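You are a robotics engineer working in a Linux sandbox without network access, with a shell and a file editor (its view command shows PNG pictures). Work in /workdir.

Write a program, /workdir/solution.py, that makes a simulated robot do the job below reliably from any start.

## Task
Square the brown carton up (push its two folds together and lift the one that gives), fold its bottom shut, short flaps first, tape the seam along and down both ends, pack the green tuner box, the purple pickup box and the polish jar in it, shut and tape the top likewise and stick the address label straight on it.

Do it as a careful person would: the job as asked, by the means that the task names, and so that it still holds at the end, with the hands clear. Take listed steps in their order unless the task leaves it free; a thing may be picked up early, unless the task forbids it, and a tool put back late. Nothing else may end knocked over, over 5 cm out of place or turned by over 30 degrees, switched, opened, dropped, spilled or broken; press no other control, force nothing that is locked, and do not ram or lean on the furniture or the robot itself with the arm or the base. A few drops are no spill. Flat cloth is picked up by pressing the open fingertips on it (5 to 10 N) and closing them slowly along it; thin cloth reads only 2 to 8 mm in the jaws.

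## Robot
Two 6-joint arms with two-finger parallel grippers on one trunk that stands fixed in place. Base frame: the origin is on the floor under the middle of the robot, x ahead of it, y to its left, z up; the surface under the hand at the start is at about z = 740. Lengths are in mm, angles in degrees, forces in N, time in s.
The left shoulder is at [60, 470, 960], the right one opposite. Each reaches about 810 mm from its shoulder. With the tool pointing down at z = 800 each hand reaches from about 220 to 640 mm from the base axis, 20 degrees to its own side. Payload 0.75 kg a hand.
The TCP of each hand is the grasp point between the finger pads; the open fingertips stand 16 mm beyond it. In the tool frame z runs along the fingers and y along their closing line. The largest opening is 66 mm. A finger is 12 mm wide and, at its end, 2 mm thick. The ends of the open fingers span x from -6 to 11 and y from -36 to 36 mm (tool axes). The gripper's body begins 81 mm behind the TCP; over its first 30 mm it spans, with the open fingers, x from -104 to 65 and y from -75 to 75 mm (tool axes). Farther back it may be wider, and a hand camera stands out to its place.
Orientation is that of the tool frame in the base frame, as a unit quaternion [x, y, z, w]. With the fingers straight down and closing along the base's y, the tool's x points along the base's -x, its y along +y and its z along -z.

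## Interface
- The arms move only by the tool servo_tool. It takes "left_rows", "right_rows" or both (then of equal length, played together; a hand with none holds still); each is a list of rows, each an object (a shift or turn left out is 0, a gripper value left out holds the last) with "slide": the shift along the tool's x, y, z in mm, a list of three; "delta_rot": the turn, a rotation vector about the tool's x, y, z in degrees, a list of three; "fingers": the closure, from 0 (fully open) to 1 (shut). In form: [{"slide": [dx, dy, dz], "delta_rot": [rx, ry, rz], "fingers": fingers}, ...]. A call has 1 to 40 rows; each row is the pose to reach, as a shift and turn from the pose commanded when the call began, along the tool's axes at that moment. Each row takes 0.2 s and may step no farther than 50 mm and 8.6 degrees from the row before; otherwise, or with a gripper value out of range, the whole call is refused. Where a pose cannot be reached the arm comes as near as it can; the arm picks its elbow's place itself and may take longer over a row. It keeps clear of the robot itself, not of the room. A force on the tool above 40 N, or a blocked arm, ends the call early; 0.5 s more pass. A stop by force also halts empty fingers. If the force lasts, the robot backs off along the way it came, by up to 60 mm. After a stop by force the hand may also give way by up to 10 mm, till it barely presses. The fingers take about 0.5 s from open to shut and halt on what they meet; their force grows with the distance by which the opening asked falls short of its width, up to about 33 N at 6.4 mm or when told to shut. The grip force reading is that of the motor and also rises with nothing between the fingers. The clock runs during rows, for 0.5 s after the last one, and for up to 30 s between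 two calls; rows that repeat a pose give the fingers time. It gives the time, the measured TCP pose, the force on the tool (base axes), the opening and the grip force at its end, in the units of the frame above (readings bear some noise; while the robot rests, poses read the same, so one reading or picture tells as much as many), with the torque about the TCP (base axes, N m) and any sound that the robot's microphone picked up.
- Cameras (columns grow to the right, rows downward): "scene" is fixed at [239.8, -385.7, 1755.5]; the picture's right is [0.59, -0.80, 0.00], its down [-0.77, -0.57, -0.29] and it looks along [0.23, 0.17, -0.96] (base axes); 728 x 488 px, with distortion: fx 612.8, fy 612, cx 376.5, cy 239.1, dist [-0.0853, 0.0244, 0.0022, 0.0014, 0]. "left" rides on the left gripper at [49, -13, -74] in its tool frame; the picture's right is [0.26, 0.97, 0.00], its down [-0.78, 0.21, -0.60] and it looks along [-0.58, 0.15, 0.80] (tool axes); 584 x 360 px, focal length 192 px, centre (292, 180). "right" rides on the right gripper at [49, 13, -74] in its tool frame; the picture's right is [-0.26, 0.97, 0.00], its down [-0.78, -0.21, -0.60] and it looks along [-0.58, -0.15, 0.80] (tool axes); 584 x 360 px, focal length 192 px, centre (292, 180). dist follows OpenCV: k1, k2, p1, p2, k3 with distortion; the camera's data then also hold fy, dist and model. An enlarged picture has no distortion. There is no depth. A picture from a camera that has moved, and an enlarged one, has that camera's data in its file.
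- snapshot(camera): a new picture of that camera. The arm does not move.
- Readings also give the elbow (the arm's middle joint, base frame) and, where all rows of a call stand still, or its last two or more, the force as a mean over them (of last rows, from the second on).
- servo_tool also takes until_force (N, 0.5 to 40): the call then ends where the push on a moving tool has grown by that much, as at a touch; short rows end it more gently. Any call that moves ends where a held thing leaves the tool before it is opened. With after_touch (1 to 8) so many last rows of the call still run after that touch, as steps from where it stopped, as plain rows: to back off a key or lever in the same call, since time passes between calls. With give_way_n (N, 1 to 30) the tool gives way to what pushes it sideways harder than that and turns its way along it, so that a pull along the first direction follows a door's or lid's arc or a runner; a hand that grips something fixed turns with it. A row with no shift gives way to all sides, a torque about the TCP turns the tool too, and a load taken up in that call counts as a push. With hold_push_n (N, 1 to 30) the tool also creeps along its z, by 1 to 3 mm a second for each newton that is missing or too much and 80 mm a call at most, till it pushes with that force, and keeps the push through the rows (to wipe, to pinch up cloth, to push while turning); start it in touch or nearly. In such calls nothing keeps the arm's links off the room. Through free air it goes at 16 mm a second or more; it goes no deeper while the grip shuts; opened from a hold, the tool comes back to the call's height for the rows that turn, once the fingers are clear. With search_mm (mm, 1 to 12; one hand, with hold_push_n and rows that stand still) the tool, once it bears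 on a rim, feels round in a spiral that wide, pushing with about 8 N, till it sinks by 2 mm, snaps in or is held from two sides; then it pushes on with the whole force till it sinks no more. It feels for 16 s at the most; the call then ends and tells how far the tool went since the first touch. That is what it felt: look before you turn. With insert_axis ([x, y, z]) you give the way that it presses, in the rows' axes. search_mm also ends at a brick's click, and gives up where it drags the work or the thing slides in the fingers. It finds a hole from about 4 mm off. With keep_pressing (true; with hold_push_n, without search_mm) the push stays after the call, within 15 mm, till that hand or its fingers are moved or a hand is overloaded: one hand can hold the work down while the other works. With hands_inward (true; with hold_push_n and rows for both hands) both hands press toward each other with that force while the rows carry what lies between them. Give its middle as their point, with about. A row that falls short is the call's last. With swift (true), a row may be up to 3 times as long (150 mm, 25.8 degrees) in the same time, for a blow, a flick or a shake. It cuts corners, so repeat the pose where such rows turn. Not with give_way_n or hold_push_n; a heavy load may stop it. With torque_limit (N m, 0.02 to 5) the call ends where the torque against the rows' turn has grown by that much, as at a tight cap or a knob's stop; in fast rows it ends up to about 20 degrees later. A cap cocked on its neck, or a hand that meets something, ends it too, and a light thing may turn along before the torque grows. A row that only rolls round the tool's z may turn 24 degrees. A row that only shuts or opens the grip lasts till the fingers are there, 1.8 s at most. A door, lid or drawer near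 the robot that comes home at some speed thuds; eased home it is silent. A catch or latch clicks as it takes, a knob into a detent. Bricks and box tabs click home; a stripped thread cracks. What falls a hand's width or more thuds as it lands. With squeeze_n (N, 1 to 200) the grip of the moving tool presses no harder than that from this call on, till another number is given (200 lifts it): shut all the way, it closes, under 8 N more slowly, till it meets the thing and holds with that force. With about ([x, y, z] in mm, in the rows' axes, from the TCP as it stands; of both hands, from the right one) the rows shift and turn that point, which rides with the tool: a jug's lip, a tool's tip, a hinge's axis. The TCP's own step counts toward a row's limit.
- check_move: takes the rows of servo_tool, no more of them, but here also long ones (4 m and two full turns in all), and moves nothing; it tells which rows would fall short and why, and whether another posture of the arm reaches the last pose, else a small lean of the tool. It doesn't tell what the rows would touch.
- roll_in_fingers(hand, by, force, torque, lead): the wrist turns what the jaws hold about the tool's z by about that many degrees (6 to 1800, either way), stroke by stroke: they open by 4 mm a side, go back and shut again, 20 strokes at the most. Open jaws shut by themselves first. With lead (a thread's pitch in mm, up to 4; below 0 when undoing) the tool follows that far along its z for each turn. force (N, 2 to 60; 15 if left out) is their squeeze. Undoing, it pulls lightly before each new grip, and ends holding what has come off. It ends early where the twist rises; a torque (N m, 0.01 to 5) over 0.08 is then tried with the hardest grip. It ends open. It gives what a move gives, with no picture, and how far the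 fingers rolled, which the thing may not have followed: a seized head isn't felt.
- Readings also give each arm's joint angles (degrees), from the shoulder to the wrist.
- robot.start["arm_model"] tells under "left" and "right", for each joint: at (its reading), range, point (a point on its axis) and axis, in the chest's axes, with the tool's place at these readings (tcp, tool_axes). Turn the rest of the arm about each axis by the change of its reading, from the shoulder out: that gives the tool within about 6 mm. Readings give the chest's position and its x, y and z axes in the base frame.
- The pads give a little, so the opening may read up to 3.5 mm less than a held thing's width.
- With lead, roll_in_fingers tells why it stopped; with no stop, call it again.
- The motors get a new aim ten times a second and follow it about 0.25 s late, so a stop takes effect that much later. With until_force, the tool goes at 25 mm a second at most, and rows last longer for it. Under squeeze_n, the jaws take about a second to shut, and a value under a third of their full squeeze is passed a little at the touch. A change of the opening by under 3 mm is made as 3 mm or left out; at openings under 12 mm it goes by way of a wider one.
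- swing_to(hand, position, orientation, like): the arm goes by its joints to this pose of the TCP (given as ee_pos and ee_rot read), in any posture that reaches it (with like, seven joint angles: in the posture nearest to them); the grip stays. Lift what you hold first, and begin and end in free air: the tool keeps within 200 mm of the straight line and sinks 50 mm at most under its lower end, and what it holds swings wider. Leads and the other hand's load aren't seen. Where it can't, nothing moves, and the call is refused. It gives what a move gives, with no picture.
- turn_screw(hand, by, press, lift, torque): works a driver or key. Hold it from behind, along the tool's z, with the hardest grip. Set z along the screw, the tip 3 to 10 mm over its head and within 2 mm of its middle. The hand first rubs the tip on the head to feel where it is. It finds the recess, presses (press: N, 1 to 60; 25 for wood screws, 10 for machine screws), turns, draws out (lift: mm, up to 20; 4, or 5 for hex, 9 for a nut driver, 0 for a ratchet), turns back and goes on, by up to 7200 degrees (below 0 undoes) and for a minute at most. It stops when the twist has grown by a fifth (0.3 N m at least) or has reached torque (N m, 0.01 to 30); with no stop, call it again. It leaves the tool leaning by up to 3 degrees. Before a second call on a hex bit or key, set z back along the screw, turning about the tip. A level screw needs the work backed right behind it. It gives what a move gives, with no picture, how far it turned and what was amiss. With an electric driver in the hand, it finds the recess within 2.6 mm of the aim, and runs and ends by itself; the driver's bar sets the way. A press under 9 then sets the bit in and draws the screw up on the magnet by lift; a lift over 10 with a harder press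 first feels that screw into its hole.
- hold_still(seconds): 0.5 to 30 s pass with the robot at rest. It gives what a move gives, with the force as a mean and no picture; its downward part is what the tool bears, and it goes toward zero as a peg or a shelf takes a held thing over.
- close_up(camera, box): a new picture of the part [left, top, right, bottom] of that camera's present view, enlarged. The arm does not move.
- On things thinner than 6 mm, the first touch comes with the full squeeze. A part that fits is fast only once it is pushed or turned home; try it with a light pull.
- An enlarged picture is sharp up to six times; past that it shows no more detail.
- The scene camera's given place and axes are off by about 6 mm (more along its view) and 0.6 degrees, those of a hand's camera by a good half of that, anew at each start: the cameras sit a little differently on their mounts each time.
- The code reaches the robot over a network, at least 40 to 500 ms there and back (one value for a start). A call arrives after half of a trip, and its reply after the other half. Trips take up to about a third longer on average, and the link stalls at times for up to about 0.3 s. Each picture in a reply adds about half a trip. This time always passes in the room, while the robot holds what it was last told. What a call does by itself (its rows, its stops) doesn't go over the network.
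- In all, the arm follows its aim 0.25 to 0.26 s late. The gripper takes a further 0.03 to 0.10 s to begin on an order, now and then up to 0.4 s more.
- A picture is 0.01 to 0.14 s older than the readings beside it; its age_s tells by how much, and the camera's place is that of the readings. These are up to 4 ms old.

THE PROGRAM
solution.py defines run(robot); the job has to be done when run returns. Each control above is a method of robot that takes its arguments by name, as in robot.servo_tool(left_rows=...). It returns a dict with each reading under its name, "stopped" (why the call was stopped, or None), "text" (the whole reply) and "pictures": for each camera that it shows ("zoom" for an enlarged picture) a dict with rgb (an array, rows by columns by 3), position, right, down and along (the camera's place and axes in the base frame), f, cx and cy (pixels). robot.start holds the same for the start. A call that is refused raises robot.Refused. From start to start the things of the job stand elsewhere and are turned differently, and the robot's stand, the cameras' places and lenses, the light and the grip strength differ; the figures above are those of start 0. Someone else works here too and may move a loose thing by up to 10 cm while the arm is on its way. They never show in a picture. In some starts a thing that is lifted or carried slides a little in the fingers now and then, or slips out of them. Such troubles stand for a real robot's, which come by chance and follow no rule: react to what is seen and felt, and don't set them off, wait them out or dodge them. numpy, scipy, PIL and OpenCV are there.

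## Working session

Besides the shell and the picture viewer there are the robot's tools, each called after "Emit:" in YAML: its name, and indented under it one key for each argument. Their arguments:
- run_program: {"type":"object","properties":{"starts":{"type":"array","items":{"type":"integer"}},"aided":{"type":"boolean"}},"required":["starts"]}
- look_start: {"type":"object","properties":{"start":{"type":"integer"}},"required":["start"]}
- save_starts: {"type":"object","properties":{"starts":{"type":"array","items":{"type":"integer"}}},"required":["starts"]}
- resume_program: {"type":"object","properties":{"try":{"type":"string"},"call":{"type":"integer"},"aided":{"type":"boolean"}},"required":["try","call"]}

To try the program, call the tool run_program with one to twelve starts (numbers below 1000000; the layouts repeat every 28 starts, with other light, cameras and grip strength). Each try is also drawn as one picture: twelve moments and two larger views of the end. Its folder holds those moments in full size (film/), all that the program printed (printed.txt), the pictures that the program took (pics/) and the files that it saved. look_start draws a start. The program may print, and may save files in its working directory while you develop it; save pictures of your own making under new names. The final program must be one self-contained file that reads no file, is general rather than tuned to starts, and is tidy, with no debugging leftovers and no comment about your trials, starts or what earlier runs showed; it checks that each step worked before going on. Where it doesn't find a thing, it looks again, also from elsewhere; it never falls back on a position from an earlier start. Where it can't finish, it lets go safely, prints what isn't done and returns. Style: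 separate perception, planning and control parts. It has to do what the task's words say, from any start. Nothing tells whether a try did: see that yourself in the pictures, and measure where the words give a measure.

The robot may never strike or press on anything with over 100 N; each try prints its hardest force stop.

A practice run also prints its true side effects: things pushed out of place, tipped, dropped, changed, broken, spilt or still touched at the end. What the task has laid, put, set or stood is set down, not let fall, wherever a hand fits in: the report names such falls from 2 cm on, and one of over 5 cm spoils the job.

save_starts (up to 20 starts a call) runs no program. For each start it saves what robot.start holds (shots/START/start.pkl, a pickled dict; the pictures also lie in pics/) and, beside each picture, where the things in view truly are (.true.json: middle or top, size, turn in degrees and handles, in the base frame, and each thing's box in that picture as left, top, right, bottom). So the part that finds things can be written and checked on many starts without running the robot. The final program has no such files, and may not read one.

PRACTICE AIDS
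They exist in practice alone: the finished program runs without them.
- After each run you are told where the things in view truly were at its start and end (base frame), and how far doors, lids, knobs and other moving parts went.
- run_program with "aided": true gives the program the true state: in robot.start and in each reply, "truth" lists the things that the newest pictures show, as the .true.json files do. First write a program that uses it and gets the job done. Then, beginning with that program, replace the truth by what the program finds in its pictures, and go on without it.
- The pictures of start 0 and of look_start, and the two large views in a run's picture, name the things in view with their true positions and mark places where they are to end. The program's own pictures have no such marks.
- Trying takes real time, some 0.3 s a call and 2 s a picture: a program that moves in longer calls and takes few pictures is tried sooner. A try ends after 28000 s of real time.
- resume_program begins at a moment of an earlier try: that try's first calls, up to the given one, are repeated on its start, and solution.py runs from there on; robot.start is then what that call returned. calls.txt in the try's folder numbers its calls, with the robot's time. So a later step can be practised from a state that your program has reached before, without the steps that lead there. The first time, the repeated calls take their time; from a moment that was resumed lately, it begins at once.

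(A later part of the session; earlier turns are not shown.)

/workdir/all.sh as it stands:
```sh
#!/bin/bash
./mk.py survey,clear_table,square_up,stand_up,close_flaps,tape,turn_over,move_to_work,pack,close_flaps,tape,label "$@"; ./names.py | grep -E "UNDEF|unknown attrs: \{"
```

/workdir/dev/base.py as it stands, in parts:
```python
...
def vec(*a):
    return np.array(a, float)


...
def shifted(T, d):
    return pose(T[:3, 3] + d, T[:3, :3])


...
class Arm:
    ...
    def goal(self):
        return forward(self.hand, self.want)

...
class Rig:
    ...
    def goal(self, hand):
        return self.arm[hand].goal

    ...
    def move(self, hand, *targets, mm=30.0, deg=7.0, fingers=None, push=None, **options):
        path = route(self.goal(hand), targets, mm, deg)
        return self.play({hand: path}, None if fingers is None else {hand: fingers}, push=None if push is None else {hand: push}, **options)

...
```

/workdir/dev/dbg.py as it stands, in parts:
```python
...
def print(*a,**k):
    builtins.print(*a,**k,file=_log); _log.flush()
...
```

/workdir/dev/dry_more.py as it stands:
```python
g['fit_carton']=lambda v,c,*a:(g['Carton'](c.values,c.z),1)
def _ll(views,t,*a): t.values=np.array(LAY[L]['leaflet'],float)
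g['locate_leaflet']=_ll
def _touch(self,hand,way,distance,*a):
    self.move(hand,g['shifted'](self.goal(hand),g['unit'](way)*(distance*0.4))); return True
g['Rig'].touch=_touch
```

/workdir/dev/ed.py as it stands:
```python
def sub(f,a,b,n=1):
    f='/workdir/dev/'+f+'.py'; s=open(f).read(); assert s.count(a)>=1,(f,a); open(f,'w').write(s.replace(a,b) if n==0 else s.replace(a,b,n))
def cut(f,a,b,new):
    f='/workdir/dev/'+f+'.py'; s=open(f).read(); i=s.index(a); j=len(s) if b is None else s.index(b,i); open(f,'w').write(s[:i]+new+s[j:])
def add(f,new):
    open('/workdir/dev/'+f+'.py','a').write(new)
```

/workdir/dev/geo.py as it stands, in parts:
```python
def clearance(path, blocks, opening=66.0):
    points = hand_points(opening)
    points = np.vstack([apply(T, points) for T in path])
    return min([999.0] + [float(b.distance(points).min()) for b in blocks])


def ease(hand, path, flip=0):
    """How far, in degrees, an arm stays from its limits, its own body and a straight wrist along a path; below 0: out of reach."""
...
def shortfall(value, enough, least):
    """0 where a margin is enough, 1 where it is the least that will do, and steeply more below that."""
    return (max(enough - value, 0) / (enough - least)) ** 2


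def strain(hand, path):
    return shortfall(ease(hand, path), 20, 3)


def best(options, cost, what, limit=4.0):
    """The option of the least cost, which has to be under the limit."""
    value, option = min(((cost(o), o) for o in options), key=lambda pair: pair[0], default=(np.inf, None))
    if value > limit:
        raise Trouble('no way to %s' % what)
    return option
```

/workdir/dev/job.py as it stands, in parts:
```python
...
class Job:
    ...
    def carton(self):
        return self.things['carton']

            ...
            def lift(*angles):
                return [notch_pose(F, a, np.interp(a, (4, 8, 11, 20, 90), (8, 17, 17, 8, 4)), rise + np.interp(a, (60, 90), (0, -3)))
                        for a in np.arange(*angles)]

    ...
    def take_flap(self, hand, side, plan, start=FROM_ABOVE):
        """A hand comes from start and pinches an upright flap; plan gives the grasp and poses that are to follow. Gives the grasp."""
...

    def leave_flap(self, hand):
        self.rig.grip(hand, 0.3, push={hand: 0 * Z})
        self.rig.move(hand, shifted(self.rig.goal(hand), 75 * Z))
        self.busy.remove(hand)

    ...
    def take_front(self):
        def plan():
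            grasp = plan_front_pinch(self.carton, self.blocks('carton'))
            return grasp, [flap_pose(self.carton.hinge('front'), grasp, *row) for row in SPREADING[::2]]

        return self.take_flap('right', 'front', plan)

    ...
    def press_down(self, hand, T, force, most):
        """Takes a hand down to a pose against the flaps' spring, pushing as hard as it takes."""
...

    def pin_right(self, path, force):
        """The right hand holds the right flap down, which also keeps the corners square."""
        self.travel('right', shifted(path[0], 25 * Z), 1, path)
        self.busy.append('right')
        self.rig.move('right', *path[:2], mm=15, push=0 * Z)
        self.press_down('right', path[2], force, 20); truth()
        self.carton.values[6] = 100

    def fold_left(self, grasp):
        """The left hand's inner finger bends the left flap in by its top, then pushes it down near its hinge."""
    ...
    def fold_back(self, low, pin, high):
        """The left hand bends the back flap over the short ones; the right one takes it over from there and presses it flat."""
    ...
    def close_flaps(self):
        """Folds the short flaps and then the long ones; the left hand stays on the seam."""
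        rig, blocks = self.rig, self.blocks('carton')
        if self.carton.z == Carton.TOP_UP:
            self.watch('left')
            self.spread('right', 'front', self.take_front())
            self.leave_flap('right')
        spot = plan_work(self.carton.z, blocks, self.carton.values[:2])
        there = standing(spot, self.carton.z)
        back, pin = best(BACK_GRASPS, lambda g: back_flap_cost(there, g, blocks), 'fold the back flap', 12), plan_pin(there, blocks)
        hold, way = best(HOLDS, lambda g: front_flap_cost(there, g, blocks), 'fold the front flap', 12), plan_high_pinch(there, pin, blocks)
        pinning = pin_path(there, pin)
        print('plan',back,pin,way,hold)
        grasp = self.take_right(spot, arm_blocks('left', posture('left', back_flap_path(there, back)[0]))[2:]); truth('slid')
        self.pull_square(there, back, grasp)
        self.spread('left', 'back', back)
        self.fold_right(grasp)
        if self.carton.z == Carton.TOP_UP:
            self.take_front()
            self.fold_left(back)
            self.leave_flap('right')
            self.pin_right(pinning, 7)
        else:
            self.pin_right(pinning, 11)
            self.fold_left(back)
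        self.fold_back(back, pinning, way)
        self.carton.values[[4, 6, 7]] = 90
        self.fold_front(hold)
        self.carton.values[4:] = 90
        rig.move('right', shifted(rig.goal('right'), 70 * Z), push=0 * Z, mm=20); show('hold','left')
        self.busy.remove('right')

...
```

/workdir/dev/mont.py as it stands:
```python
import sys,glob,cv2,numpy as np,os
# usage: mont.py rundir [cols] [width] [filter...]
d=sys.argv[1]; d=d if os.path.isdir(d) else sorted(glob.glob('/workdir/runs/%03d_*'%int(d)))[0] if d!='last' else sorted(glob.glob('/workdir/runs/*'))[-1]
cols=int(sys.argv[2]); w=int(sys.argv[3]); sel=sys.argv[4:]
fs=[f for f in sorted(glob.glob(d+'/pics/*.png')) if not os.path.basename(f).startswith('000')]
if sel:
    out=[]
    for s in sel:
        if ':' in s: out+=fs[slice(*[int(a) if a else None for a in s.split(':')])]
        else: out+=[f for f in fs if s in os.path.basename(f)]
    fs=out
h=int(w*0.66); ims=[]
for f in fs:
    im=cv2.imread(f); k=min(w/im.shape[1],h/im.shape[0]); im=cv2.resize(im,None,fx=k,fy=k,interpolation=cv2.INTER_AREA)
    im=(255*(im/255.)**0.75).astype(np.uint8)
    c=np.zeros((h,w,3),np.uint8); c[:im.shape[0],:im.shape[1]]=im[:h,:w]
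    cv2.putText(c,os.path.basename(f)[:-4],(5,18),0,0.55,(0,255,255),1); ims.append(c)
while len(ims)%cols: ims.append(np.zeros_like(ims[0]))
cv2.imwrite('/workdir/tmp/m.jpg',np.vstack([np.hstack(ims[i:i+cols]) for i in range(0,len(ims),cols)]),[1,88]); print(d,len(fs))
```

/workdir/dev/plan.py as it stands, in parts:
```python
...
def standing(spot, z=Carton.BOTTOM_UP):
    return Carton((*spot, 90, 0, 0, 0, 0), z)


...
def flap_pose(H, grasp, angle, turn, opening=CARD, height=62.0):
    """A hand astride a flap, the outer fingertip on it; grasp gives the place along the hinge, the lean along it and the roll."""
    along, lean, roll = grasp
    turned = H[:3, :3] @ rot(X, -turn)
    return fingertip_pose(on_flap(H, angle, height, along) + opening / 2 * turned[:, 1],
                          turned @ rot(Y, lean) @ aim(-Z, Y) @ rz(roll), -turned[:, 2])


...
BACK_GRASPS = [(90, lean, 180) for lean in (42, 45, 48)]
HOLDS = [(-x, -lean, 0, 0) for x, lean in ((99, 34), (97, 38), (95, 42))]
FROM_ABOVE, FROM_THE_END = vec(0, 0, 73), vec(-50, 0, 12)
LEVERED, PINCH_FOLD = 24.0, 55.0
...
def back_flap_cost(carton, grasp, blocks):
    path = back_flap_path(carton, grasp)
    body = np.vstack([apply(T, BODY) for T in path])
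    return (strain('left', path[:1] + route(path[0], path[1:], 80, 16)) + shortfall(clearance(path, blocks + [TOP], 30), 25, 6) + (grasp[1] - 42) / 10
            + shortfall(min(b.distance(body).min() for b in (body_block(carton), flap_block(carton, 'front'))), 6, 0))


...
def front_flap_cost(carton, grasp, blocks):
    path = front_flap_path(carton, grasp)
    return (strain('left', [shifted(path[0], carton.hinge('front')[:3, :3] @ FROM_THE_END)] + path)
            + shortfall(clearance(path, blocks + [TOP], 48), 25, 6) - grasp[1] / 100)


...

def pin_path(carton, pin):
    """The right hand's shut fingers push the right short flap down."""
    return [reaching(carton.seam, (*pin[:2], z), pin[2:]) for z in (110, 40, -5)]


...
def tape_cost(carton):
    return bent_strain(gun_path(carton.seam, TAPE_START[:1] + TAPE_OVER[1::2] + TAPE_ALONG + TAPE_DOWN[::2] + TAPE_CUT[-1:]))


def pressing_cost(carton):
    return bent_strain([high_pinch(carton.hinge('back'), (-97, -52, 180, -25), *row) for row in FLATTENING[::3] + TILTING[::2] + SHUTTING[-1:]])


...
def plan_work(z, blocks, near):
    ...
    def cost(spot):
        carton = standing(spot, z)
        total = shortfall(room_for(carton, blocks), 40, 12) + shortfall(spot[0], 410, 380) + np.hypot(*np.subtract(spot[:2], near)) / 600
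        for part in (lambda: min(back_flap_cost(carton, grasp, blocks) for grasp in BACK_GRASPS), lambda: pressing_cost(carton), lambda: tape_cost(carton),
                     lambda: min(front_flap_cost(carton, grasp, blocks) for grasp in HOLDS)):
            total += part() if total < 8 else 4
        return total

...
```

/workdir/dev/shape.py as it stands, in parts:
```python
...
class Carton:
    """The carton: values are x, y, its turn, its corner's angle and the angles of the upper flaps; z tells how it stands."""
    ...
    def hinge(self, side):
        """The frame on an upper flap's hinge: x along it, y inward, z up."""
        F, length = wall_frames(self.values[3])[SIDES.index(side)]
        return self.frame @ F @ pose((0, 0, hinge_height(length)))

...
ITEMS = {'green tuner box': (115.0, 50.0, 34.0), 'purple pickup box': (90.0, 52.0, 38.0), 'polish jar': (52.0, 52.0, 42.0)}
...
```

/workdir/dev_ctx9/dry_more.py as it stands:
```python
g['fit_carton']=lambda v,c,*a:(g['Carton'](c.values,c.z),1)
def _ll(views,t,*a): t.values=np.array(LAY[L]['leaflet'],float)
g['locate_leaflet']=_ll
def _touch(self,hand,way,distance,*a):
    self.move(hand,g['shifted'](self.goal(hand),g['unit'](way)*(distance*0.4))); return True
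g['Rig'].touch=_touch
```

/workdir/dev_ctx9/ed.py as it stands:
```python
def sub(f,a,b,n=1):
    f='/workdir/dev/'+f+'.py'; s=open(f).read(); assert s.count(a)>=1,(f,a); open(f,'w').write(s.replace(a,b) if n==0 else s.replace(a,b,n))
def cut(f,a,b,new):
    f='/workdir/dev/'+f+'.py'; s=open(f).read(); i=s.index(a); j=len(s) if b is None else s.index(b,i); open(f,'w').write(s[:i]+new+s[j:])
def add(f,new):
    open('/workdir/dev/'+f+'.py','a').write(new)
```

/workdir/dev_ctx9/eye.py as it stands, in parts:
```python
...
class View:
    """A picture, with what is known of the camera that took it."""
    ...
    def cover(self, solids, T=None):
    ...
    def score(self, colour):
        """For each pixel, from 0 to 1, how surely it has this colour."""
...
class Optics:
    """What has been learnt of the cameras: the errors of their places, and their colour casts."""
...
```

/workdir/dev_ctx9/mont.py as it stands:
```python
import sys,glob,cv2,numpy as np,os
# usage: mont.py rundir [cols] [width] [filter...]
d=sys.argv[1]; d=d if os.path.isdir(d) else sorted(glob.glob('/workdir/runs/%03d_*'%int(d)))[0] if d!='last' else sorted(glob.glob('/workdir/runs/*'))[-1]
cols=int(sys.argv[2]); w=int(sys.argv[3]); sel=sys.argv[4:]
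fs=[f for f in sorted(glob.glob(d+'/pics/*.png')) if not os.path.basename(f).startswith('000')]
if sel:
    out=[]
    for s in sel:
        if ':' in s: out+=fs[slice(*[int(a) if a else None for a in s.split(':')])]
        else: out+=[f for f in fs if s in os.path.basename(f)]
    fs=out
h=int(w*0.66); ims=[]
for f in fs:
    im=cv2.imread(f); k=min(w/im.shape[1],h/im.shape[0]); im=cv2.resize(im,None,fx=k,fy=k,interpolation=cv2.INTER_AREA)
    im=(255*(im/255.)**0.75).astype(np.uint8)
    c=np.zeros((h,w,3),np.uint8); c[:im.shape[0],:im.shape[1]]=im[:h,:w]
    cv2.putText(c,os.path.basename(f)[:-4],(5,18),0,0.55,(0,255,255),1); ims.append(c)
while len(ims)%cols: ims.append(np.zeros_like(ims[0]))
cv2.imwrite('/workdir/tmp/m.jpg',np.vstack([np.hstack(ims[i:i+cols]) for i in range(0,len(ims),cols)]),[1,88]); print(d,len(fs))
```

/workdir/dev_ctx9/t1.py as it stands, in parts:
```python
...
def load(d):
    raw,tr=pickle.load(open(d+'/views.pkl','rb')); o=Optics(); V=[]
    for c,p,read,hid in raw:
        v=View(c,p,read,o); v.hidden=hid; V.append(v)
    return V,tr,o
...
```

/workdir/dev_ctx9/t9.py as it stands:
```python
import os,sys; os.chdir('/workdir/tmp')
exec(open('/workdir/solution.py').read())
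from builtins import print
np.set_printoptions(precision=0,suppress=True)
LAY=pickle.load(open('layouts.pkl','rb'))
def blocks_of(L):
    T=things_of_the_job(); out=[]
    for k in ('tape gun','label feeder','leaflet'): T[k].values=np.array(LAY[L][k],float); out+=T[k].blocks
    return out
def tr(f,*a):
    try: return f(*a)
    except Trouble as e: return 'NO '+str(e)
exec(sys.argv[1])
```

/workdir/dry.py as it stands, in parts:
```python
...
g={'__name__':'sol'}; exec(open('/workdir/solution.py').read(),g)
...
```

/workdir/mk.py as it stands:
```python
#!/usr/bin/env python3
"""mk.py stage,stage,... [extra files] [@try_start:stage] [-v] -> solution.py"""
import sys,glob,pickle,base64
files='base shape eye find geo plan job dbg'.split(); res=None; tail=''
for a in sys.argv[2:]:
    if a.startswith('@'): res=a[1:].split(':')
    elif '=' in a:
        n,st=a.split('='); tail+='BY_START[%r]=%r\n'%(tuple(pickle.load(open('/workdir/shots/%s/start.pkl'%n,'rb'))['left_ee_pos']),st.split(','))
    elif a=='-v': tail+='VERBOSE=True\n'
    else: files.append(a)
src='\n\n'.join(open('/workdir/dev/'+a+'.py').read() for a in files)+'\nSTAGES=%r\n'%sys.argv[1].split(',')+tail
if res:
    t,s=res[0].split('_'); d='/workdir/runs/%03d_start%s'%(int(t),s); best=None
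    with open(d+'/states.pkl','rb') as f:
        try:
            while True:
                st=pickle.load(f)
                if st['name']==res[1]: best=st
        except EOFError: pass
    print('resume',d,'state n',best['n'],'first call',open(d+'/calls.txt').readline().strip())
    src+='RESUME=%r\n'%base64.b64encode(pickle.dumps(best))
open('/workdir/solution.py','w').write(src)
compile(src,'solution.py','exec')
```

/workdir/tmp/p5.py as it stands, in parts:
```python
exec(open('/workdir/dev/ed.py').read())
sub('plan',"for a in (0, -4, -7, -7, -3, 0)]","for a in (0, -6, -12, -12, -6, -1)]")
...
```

```bash
cd /workdir; cat > tmp/q.py <<'E'
import itertools
for z in (Carton.BOTTOM_UP,Carton.TOP_UP):
  rows=[]
  for spot in [(x, y, turn) for x in (380, 400, 420, 440) for y in range(-240, -130, 20) for turn in (30, 37, 44, 51)]:
    c=standing(spot,z); H=c.hinge('back'); blocks=[]
    parts=[min(back_flap_cost(c, g, blocks) for g in BACK_GRASPS)]
    if parts[0]>4: continue
    parts+=[pressing_cost(c),tape_cost(c),min(front_flap_cost(c, g, blocks) for g in HOLDS)]
    if sum(parts)>4: continue
    o=max((round(ease('right',[flap_pose(H,g,0,0,height=h) for h in (118,62)])),g) for g in [(a,l,r) for a in (-105,-80,-55,-30) for l in (-60,-45,-30,15,30) for r in (0,180)])
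    rows.append((round(sum(parts)+shortfall(o[0],20,3),1),spot,[round(p,1) for p in parts],o))
  for r in sorted(rows)[:12]: print(*r)
  print()
E
python3 dev/t9.py "$(cat tmp/q.py)" | sed 's/np.float64//g'
```

```text
0.8 (380, -200, 30) [(0.5), 0.0, 0.0, 0.3] (25, (-30, -30, 180))
0.8 (380, -180, 37) [(0.5), 0.0, 0.0, 0.3] (23, (-105, 30, 0))
0.9 (380, -220, 30) [(0.5), 0.0, 0.0, 0.4] (26, (-105, 30, 180))
0.9 (380, -200, 37) [(0.5), 0.0, 0.0, 0.4] (26, (-105, 30, 180))
0.9 (380, -160, 37) [(0.5), 0.0, 0.0, 0.3] (19, (-30, -60, 180))
0.9 (400, -220, 30) [(0.5), 0.0, 0.0, 0.4] (24, (-105, 30, 180))
0.9 (400, -200, 30) [(0.5), 0.0, 0.0, 0.4] (22, (-30, -45, 180))
0.9 (400, -200, 37) [(0.5), 0.0, 0.0, 0.4] (21, (-105, 30, 0))
0.9 (420, -200, 30) [(0.5), 0.0, 0.0, 0.4] (18, (-30, -60, 180))
1.0 (380, -180, 44) [(0.5), 0.0, 0.0, (0.4)] (23, (-80, 30, 0))
1.0 (420, -220, 30) [(0.5), 0.0, 0.0, (0.4)] (18, (-105, 30, 0))
1.1 (380, -180, 30) [(0.5), 0.0, (0.2), 0.3] (26, (-30, -45, 180))

1.2 (400, -200, 37) [(0.7), 0.0, (0.1), 0.3] (34, (-30, 15, 180))
1.2 (400, -140, 51) [(0.6), 0.0, (0.1), (0.5)] (21, (-55, 30, 0))
1.2 (420, -200, 37) [(0.7), 0.0, (0.1), 0.4] (29, (-30, 15, 0))
1.2 (420, -180, 44) [(0.7), 0.0, (0.1), (0.4)] (26, (-30, 30, 180))
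1.2 (440, -200, 37) [(0.7), 0.0, (0.1), 0.4] (24, (-80, 30, 0))
1.2 (440, -180, 44) [(0.6), 0.0, (0.1), 0.4] (17, (-30, 30, 0))
1.3 (380, -220, 37) [(0.6), 0.0, (0.2), 0.4] (40, (-30, 15, 0))
1.3 (380, -200, 37) [(0.8), 0.0, (0.2), 0.3] (38, (-55, 15, 180))
1.3 (380, -160, 44) [(0.8), 0.0, (0.1), (0.4)] (31, (-30, 15, 180))
1.3 (400, -180, 44) [(0.7), 0.0, (0.2), 0.4] (31, (-30, 15, 180))
1.3 (400, -160, 44) [(0.8), 0.0, (0.1), 0.3] (27, (-80, 30, 180))
1.3 (400, -160, 51) [(0.6), 0.0, (0.2), (0.5)] (28, (-30, 30, 180))
```

```bash
cd /workdir; cat > tmp/e.py <<'E'
exec(open('/workdir/dev/ed.py').read())
sub('plan','''def pin_path(carton, pin):''','''BACK_HOLDS = [(-105, 30, 180), (-105, 15, 180), (-80, 15, 180), (-30, -30, 180), (-30, -45, 180)]


def holding_cost(carton, grasp, blocks):
    """The right hand holds the carton by its back flap, in line with the push on the left one."""
    path = [flap_pose(carton.hinge('back'), grasp, 0, 0, height=height) for height in (120, 62)]
    return strain('right', path) + shortfall(clearance(path, blocks, 46), 40, 10)


def pin_path(carton, pin):''')
sub('plan','''lambda: min(front_flap_cost(carton, grasp, blocks) for grasp in HOLDS)):''','''lambda: min(front_flap_cost(carton, grasp, blocks) for grasp in FRONT_GRASPS),
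                     lambda: min(holding_cost(carton, grasp, blocks) for grasp in BACK_HOLDS)):''')
sub('plan',"\nHOLDS = ","\nFRONT_GRASPS = ")
sub('job',"best(HOLDS,","best(FRONT_GRASPS,")
sub('plan',"FROM_ABOVE, FROM_THE_END = vec(0, 0, 73), vec(-50, 0, 12)","FROM_ABOVE, FROM_NEAR, FROM_THE_END = vec(0, 0, 73), vec(0, 0, 56), vec(-50, 0, 12)")
cut('job',"        if self.carton.z == Carton.TOP_UP:\n            self.take_front()","        self.fold_back(back, pinning, way)",'''        self.take_flap('right', 'back', lambda: (best(BACK_HOLDS, lambda g: holding_cost(self.carton, g, blocks), 'hold the carton', 12), ()), FROM_NEAR)
        self.fold_left(back)
        self.leave_flap('right', FROM_NEAR)
        self.pin_right(pinning)
''')
sub('job','def pin_right(self, path, force):','def pin_right(self, path):')
sub('job',"self.press_down('right', path[2], force, 20)","self.press_down('right', path[2], 7, 20)")
sub('job','''    def leave_flap(self, hand):''','''    def leave_flap(self, hand, way=FROM_ABOVE):''')
sub('job',"self.rig.move(hand, shifted(self.rig.goal(hand), 75 * Z))","self.rig.move(hand, shifted(self.rig.goal(hand), way))")
E
python3 tmp/e.py; ./all.sh; cat >> dev/dry_more.py <<'E'
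g['fit_gun']=lambda v,h,grasp:(grasp,1)
g['Job'].heard=lambda *a:True
g['keep']=g['held_at']=lambda *a:None
_roller=g['Job'].roller
def roller(self,U):
    p=_roller(self,U); p[2]-=10*(p[0]>126); return p
g['Job'].roller=roller
E
timeout 400 ./dry.py 5 2>&1 | cut -c1-900; python3 dev/mont.py runs/077_start5 4 480 0:16; ls runs/077_start5/pics | head -50 | tr '\n' ' '
```

```text
dry ok 5 t=882 cpu 42 plan flat [491. -70.] 5 plan (-90, 0) 0 0.0 plan (390, -170, 40) (1, 50, 5, 0) plan work (400, -200, 30) 1.1 plan (90, 45, 180) (-83, 40, 0, 42, 180) (-88, -68, 180, -10) (-97, -38, 0, 0) plan (55, -68, 5.75) [140, 30, 0] plan (390, -140, 12) {'left': (10, 20, 180), 'right': (50, 12, 0)} plan work (420, -180, 44) 1.3 plan pack polis 0,0,26 9,49,-87 0.1 plan pack green 0,0,26 26,0,-97 0.1 plan pack purpl 0,0,26 -50,0,-87 0.1 plan work (420, -180, 44) 1.2 plan (90, 45, 180) (-83, 40, 0, 42, 180) (-97, -52, 180, -10) (-97, -38, 0, 0) plan (55, -68, 5.75) [130, 40, 0] plan label (10, -35, -90) 12 [26, 0] ?
runs/077_start5 16
000_left.json 000_left.png 000_right.json 000_right.png 000_scene.json 000_scene.png 006_left.json 006_left.png 007_right.json 007_right.png 008_scene.json 008_scene.png 012_left.json 012_left.png 013_right.json 013_right.png 018_left.json 018_left.png 019_right.json 019_right.png 024_left.json 024_left.png 025_right.json 025_right.png 031_left.json 031_left.png 032_right.json 032_right.png 036_left.json 036_left.png 037_right.json 037_right.png 038_scene.json 038_scene.png 039_scene.json 039_scene.png 042_left.json 042_left.png 057_left.json 057_left.png 071_left.json 071_left.png 073_left.json 073_left.png 074_scene.json 074_scene.png 076_left.json 076_left.png 077_scene.json 077_scene.png 
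```

```bash
cd /workdir; python3 dev/mont.py runs/077_start5 3 500 3:15; sed -n 1,125p dev/eye.py; grep -n -A10 "^def item_solids" dev/shape.py
```

```text
runs/077_start5 12
ERRORS = {'left': vec(1.5, 1, 1, 3, 3, 3, 2.5, 2.5, 5, 0.3, 0.3, 0.3), 'scene': vec(5, 5, 12, 0.6, 0.6, 0.6)}
ERRORS['right'] = ERRORS['left']

# Weights on log(red/green), log(blue/green) and log(green), each less the table's; then the values for 'not' and 'surely'.
COLOURS = {'brown': ((1, -1, 0), 0.07, 0.33), 'red': ((1, 0.3, 0), 0.3, 0.7), 'dark': ((0, 0.5, -1), 0.2, 0.7),
           'white': ((-0.5, 0.5, 1), 0.05, 0.45), 'green tuner box': ((-1, -0.3, 0), 0.1, 0.3),
           'purple pickup box': ((1.3, 1, 0), 0.14, 0.36), 'polish jar': ((-1.2, -1, 0), 0.2, 0.6)}


def hull(points):
    return cv2.convexHull(points.astype(np.float32), returnPoints=False).ravel()


def sample(image, px, outside=0.0):
    px = px.astype(np.float32).reshape(len(px), -1, 2)
    return cv2.remap(image, px[..., 0], px[..., 1], cv2.INTER_LINEAR, borderMode=cv2.BORDER_CONSTANT, borderValue=outside)


class View:
    """A picture, with what is known of the camera that took it."""

    def __init__(self, camera, picture, read, optics):
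        self.camera, self.read, self.optics = camera, read, optics
        rgb = np.ascontiguousarray(picture['rgb'][..., :3])
        self.f = vec(picture['f'], picture.get('fy', picture['f']))
        self.middle = vec(picture['cx'], picture['cy']) - 0.5
        if np.any(picture.get('dist', 0)):
            K = np.array([[self.f[0], 0, self.middle[0]], [0, self.f[1], self.middle[1]], [0, 0, 1]])
            rgb = cv2.undistort(rgb, K, np.array(picture['dist'], float))
        self.rgb = rgb
        axes = Rotation.from_matrix(np.column_stack([picture[k] for k in ('right', 'down', 'along')])).as_matrix()
        self.mount = pose(picture['position'], axes)
        if camera in HANDS:
            self.mount = inv(forward(camera, read)) @ self.mount
        light = np.log(cv2.GaussianBlur(rgb.astype(np.float32), (0, 0), 0.7) + 6)
        self.tones = np.dstack([light[..., 0] - light[..., 1], light[..., 2] - light[..., 1], light[..., 1]])
        self.hidden = np.zeros(rgb.shape[:2], np.uint8)
        self.scores = {}

    def pose(self, error=None):
        e = self.optics.error[self.camera] if error is None else error
        T = self.mount @ pose(e[-6:-3], from_rotvec(e[-3:]))
        return T if self.read is None else forward(self.camera, self.read + e[:6]) @ T

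    def from_tool(self):
        """The same picture, for things that are given in the tool frame."""
        view = copy.copy(self)
        view.read, view.hidden = None, np.zeros_like(self.hidden)
        return view

    def project(self, points, T=None):
        T = self.pose() if T is None else T
        P = (np.asarray(points, float) - T[:3, 3]) @ T[:3, :3]
        return P[..., :2] / np.maximum(P[..., 2:], 8.0) * self.f + self.middle

    def lift(self, px, z):
        """The points at the height z that these pixels show."""
        T = self.pose()
        rays = np.column_stack([(px - self.middle) / self.f, np.ones(len(px))]) @ T[:3, :3].T
        return T[:3, 3] + rays * ((z - T[2, 3]) / np.minimum(rays[:, 2], -1e-3))[:, None]

    def cover(self, solids, T=None):
        T = self.pose() if T is None else T
        mask = np.zeros(self.rgb.shape[:2], np.uint8)
        for solid in solids:
            if ((solid - T[:3, 3]) @ T[:3, 2]).max() > 8:
                px = np.clip(self.project(solid, T), -20000, 20000)
                cv2.fillConvexPoly(mask, np.round(px[hull(px)] * 8).astype(np.int32), 1, shift=3)
        return mask

    def hide(self, solids, rim=5):
        self.hidden |= cv2.dilate(self.cover(solids), np.ones((2 * rim + 1,) * 2, np.uint8))

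    def hide_robot(self, solids):
        """Hides the dark pixels where these solids may be."""
        self.hide(solids, 9)
        maybe, self.hidden = self.hidden, self.hidden.copy()
        dark = cv2.dilate((self.score('dark') > 0.5).astype(np.uint8), np.ones((5, 5), np.uint8))
        self.hidden = maybe & dark

    def table_tones(self):
        px = self.project(lattice(np.arange(400, 620, 8), np.arange(-750, 380, 8), (TABLE,)))
        tones = sample(self.tones, px)[:, 0][sample(self.hidden, px, 1)[:, 0] == 0]
        if len(tones) < 100:
            tones = self.tones[self.hidden == 0]
        tones = tones[tones[:, 2] > np.percentile(tones[:, 2], 80) - 0.45]
        warm = tones[:, 0] - tones[:, 1]
        return np.median(tones[np.abs(warm - np.percentile(warm, 30)) < 0.08], axis=0)

    def score(self, colour):
        """For each pixel, from 0 to 1, how surely it has this colour."""
        if colour not in self.scores:
            if 'table' not in self.scores:
                here = self.table_tones()
                self.scores['table'] = np.append(self.optics.cast.setdefault(self.camera, here[:2]), here[2])
            weights, none, sure = COLOURS[colour]
            tones = self.tones - self.scores['table']
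            s = np.clip((tones @ vec(*weights) - none) / (sure - none), 0, 1).astype(np.float32)
            if colour == 'purple pickup box':
                s *= np.clip((np.minimum(tones[..., 0] + 0.02, tones[..., 1] - 0.02)) / 0.08, 0, 1).astype(np.float32)
            if colour in ITEMS or colour == 'white':
                s = cv2.morphologyEx(s, cv2.MORPH_CLOSE, np.ones((3, 3), np.uint8))
                filled = np.zeros(s.shape, np.uint8)
                for contour in cv2.findContours((s > 0.6).astype(np.uint8), cv2.RETR_EXTERNAL, cv2.CHAIN_APPROX_SIMPLE)[0]:
                    cv2.fillConvexPoly(filled, cv2.convexHull(contour), 1)
                s = np.maximum(s, cv2.erode(filled, np.ones((3, 3), np.uint8)))
            self.scores[colour] = s
        return self.scores[colour]

    def outline(self, solids, T, step=4.0):
        """Points on the outline of some convex solids: two corners' numbers, the share of the second, and the outward normal."""
        corners, first, rows = np.vstack(solids), 0, []
        px, depth = self.project(corners, T), (corners - T[:3, 3]) @ T[:3, 2]
        for solid in solids:
            ring = first + hull(px[first:first + len(solid)])
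            centre = px[ring].mean(0)
            first += len(solid)
            for a, b in zip(ring, np.roll(ring, -1)):
                d = px[b] - px[a]
                length = np.hypot(*d)
                if min(depth[a], depth[b]) > 20 and length > 1.0:
                    n = vec(d[1], -d[0]) / length
                    count = int(np.clip(length / step + 0.5, 1, 60))
                    rows += [(a, b, (i + 0.5) / count, *(n if n @ (px[a] - centre) > 0 else -n)) for i in range(count)]
        rows = np.array(rows).reshape(-1, 5)
116:def item_solids(name, T):
117-    size = ITEMS[name]
118-    return [apply(T, cylinder(size[0] / 2, 0, size[2]) if name == 'polish jar' else cuboid(size, (0, 0, size[2] / 2)))]
119-
120-
121-def finger_points(opening, side):
122-    return np.vstack([lattice((-3 - 0.25 * d, 11 + 0.24 * d), [side * (opening / 2 + w) for w in (0, 2 + 0.36 * d)], (16 - d,))
123-                      for d in (0, 20, 42, 65)])
124-
125-
126-BODY = np.vstack([lattice((-25, 25), (-75, -38, 0, 38, 75), (-72, -97)),
```

View /workdir/tmp/m.jpg

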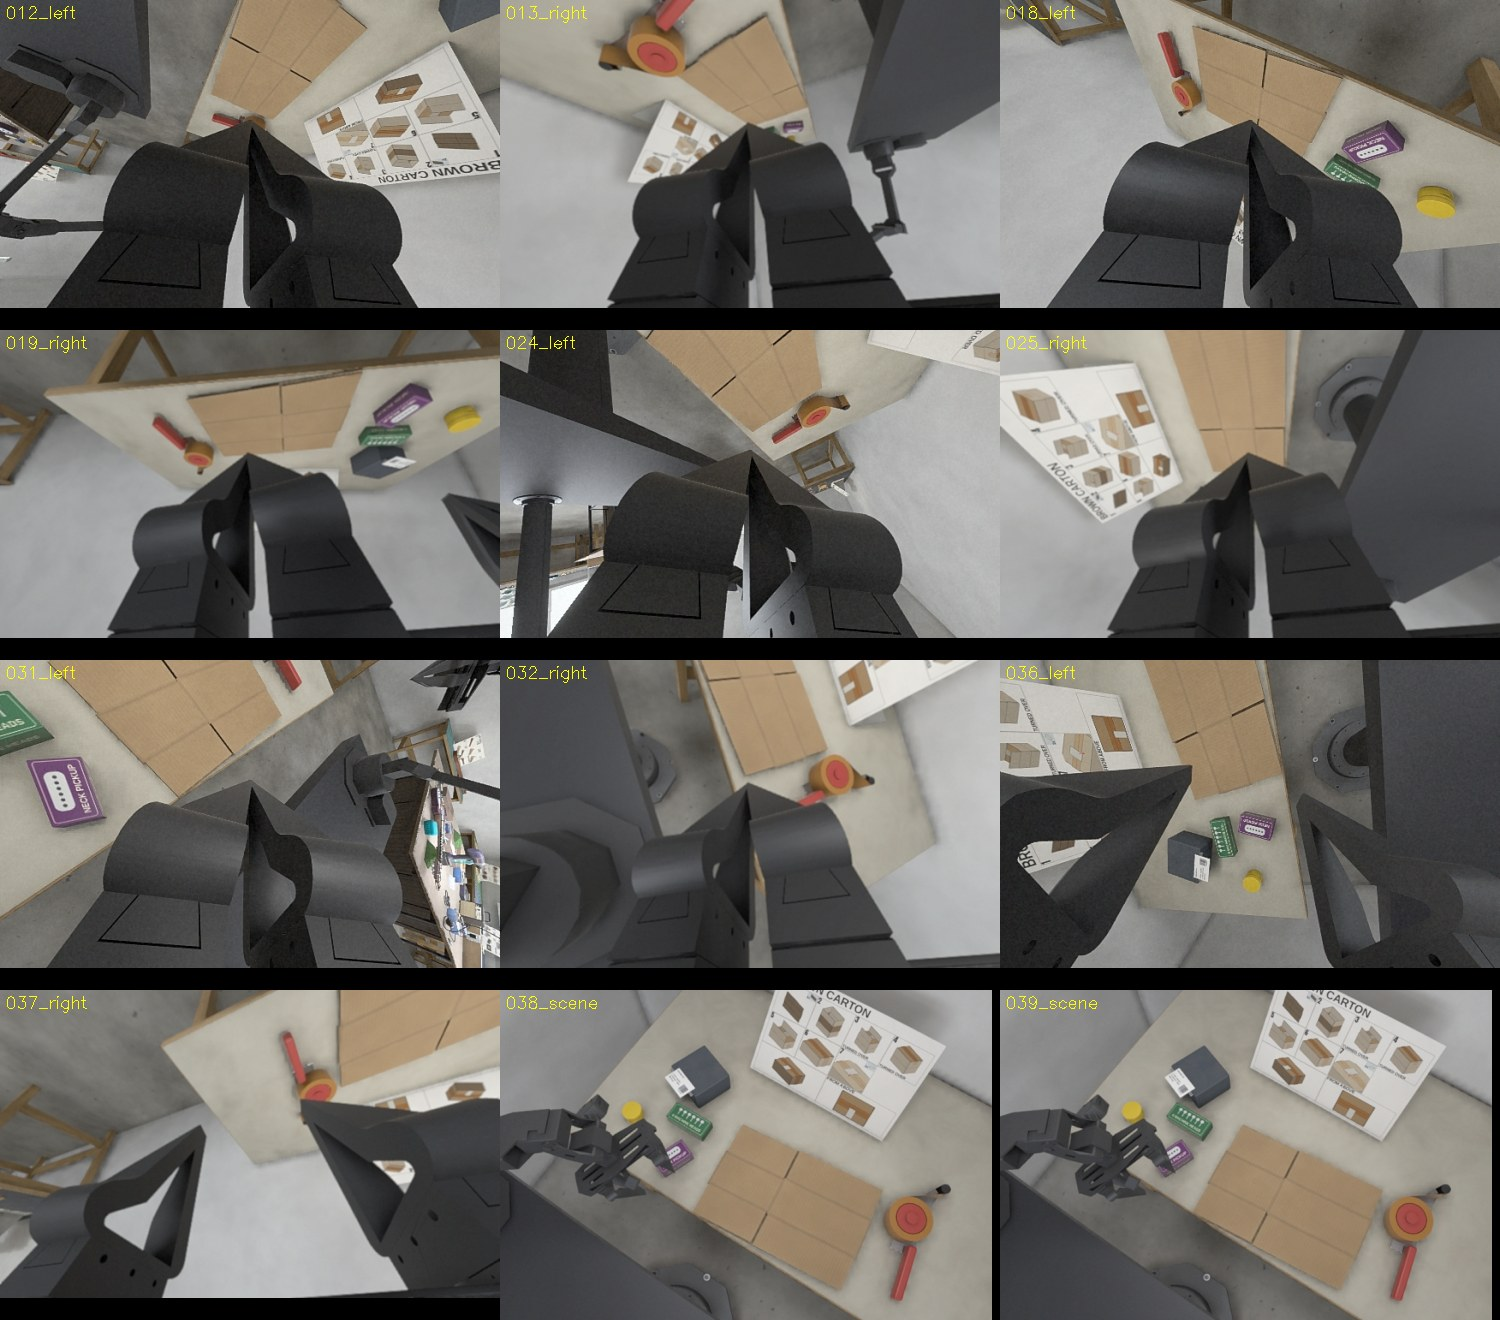

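```bash
cd /workdir; cat > tmp/q.py <<'E'
import glob,json
out={}
for f in sorted(glob.glob('/workdir/shots/*/start.pkl'))[:60]:
    D=pickle.load(open(f,'rb')); d=os.path.dirname(f); o=Optics()
    for cam in ('scene','left'):
        js=glob.glob(d+'/pics/*%s.true.json'%cam)
        if not js: continue
        T=json.load(open(js[0])); T=T if isinstance(T,list) else T['things']
        v=View(cam,D['pictures'][cam],np.delete(np.array(D['left_joint angles']),2) if cam=='left' else None,o); v.score('brown'); t=v.tones-v.scores['table']
        for x in T:
            if x['name'] in ITEMS:
                k=[k for k in x if 'box' in k][0]; l,u,r,b=map(int,x[k]); p=t[max(u,0):b,max(l,0):r].reshape(-1,3)
                if len(p)<200: continue
                s=np.hypot(p[:,0],p[:,1]); m=np.median(p[s>np.percentile(s,60)],axis=0)
                if np.hypot(*m[:2])>0.25: out.setdefault(x['name'],[]).append(m)
np.set_printoptions(precision=2)
for k,v in out.items(): print(k,len(v),np.percentile(v,[2,15,50,85,98],axis=0).T)
E
python3 dev/t9.py "$(cat tmp/q.py)"; sed -n 125,220p dev/eye.py
```

```text
        rows = np.array(rows).reshape(-1, 5)
        ends, share, normals = rows[:, :2].astype(int), rows[:, 2:3], rows[:, 3:]
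        if not len(rows):
            return ends, share, normals
        at = self.project(between(corners, ends, share), T)
        blocked = self.cover(solids, T) | self.hidden
        keep = (sample(blocked, at + 2 * normals, 1) + sample(blocked, at + 4 * normals, 1) + sample(self.hidden, at - 2 * normals, 1))[:, 0] == 0
        return ends[keep], share[keep], normals[keep]

    def edges(self, colour, at, normals, reach):
        """How far along each normal the colour ends, and whether it plainly does."""
        ts = np.arange(-reach - 1, reach + 1.01, 0.5)
        px = at[:, None] + ts[None, :, None] * normals[:, None]
        w, score = max(1.5, reach / 5) * normals[:, None], self.score(colour)
        fall = sample(score, px - w) - sample(score, px + w) + 0.5 * (sample(score, px - 2 * w) - sample(score, px + 2 * w))
        fall *= (sample(self.hidden, px - 2 * w, 1) + sample(self.hidden, px + 2 * w, 1)) == 0
        best = np.argmax(fall * np.exp(-0.5 * (ts / reach) ** 2), axis=1)
        peak = fall[np.arange(len(at)), best]
        weights = np.maximum(fall - 0.6 * peak[:, None], 0) * (np.abs(ts - ts[best][:, None]) <= max(3, reach / 2.5)) + 1e-9
        shift = (weights * ts).sum(1) / weights.sum(1)
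        if reach <= 4:
            for _ in range(2):
                tones = sample(self.tones, at[:, None] + (shift[:, None] + np.arange(-3, 3.1, 0.5))[..., None] * normals[:, None])
                level = np.exp(tones[..., 2]) if colour in ('dark', 'white') else tones @ vec(*COLOURS[colour][0])
                inside, outside = level[:, :2].mean(1, keepdims=True), level[:, -2:].mean(1, keepdims=True)
                share = np.clip((level[:, 2:-2] - outside) / (inside - outside + 1e-9), -0.2, 1.2)
                shift = shift + np.clip(4.5 * (share.mean(1) - 0.5), -1, 1)
        return shift, peak > 0.45


def between(corners, ends, share):
    return corners[ends[:, 0]] * (1 - share) + corners[ends[:, 1]] * share


class Optics:
    """What has been learnt of the cameras: the errors of their places, and their colour casts."""

    def __init__(self):
        self.error = {c: np.zeros(len(spread)) for c, spread in ERRORS.items()}
        self.cast = {}


class Model:
    """A thing in some views: parts(values) gives its solids by colour; the values are expected within spread."""

    def __init__(self, parts, values, spread, views):
        self.parts, self.views = parts, views
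        self.values, self.spread = np.array(values, float), np.array(spread, float)
        self.expected = self.values.copy()
        self.agreement, self.seen = 0.0, 0

    def measure(self, reach, calibrate):
        """For each view: how far the edges lie off the outline, and how that changes with the values and the camera's errors."""
        variants = [self.parts(v) for v in [self.values] + list(self.values + 0.05 * np.eye(len(self.values)))]
        good = total = 0
        for view in self.views:
            T, error = view.pose(), view.optics.error[view.camera]
            moved = [view.pose(error + 0.05 * e) for e in np.eye(len(error))] if calibrate else []
            for colour, solids in variants[0].items():
                ends, share, normals = view.outline(solids, T)
                if len(ends):
                    points = between(np.vstack(solids), ends, share)
                    at = view.project(points, T)
                    shift, plain = view.edges(colour, at, normals, reach)
                    good, total = good + np.sum(plain & (np.abs(shift) < 2)), total + len(at)
                    others = [view.project(between(np.vstack(v[colour]), ends, share), T) for v in variants[1:]]
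                    others += [view.project(points, M) for M in moved]
                    yield view.camera, shift[plain], ((np.array(others) - at) * normals).sum(2).T[plain] / 0.05
        self.agreement, self.seen = good / max(total, 1), int(good)


def fit(models, reaches=(24, 16, 10, 6, 4, 3, 3), optics=None):
    """Moves the models, and the cameras of the optics if given, till the outlines lie on the colours' edges."""
    cameras = list(ERRORS) if optics else []
    blocks = [m.values for m in models] + [optics.error[c] for c in cameras]
    starts = np.cumsum([0] + [len(b) for b in blocks])
    spread = np.concatenate([m.spread for m in models] + [ERRORS[c] for c in cameras])
    expected = np.concatenate([m.expected for m in models] + [0 * ERRORS[c] for c in cameras])
    for reach in reaches:
        J, r = [np.zeros((0, len(spread)))], [np.zeros(0)]
        for i, model in enumerate(models):
            for camera, shift, change in model.measure(reach, bool(optics)):
                columns = [i] + ([len(models) + cameras.index(camera)] if optics else [])
                J.append(np.zeros((len(shift), len(spread))))
                J[-1][:, np.concatenate([np.arange(starts[k], starts[k + 1]) for k in columns])] = change
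                r.append(shift)
        J, r, step = np.vstack(J), np.concatenate(r), np.zeros(len(spread))
        for scale in (reach, reach / 2, reach / 4, reach / 4):
            w = 1 / (1 + ((r - J @ step) / scale) ** 2) ** 2 / (0.8 * reach) ** 2
            step = np.linalg.solve(J.T @ (J * w[:, None]) + np.diag(spread ** -2.0),
                                   J.T @ (w * r) + (expected - np.concatenate(blocks)) / spread ** 2)
        for block, first in zip(blocks, starts):
            block += step[first:first + len(block)]Traceback (most recent call last):
  File "/workdir/dev/t9.py", line 39, in <module>
    exec(sys.argv[1])
    ~~~~^^^^^^^^^^^^^
  File "<string>", line 12, in <module>
IndexError: list index out of range
```

```bash
cd /workdir; python3 -c "
import json,glob
T=json.load(open(glob.glob('shots/5/pics/*scene.true.json')[0])); T=T if isinstance(T,list) else T['things']; print([x for x in T if 'jar' in x['name']])"; ls shots | wc -l
```

```text
[{'name': 'polish jar', 'centre': [483.0, 323.0, 761.0], 'size': [52.0, 52.0, 42.0], 'yaw': -119.0, 'tilt': 0, 'foot_top_z': [740.0, 782.0], 'box': [180, 164, 214, 199]}]
28
```

```bash
cd /workdir; sed -i "s/k=\[k for k in x if 'box' in k\]\[0\]; l,u,r,b=map(int,x\[k\])/l,u,r,b=map(int,x.get('box',(0,0,0,0)))/" tmp/q.py; python3 dev/t9.py "$(cat tmp/q.py)"
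```

```text
green tuner box 53 [[-0.46 -0.42 -0.36 -0.29 -0.26]
 [-0.3  -0.23 -0.18 -0.15 -0.1 ]
 [-0.91 -0.8  -0.4  -0.34 -0.29]]
polish jar 55 [[ 0.13  0.14  0.15  0.16  0.17]
 [-1.2  -1.16 -1.12 -1.03 -0.88]
 [-0.53 -0.4  -0.01  0.09  0.17]]
purple pickup box 49 [[ 0.12  0.18  0.28  0.35  0.41]
 [ 0.23  0.28  0.38  0.45  0.53]
 [-1.64 -1.3  -0.85 -0.43 -0.22]]
```

```bash
cd /workdir; cat > tmp/e.py <<'E'
exec(open('/workdir/dev/ed.py').read())
cut('eye',"# Weights on log(red","\n\ndef hull",'''# Tests of a colour: weights on log(red/green), log(blue/green) and log(green), each less the table's; the values for 'not' and 'surely'.
COLOURS = {'brown': [((1, -1, 0), 0.07, 0.33)], 'red': [((1, 0.3, 0), 0.3, 0.7)], 'dark': [((0, 0.5, -1), 0.2, 0.7)],
           'white': [((-0.5, 0.5, 1), 0.05, 0.45)],
           'green tuner box': [((-1, -0.3, 0), 0.1, 0.3), (Y, -0.7, -0.45)],
           'purple pickup box': [((1.3, 1, 0), 0.14, 0.36), (X, -0.02, 0.06), (Y, 0.02, 0.1)],
           'polish jar': [((-1.2, -1, 0), 0.2, 0.6), (X, -0.16, -0.05)]}
''')
cut('eye',"            weights, none, sure = COLOURS[colour]","            if colour in ITEMS or",'''            tones = self.tones - self.scores['table']
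            s = np.min([np.clip((tones @ weights - none) / (sure - none), 0, 1) for weights, none, sure in COLOURS[colour]], axis=0).astype(np.float32)
''')
sub('eye',"tones @ vec(*COLOURS[colour][0])","tones @ COLOURS[colour][0][0]")
cut('eye',"    def lift(self, px, z):","    def cover(","")
E
python3 tmp/e.py; ./all.sh
```

```text
(no output)
```

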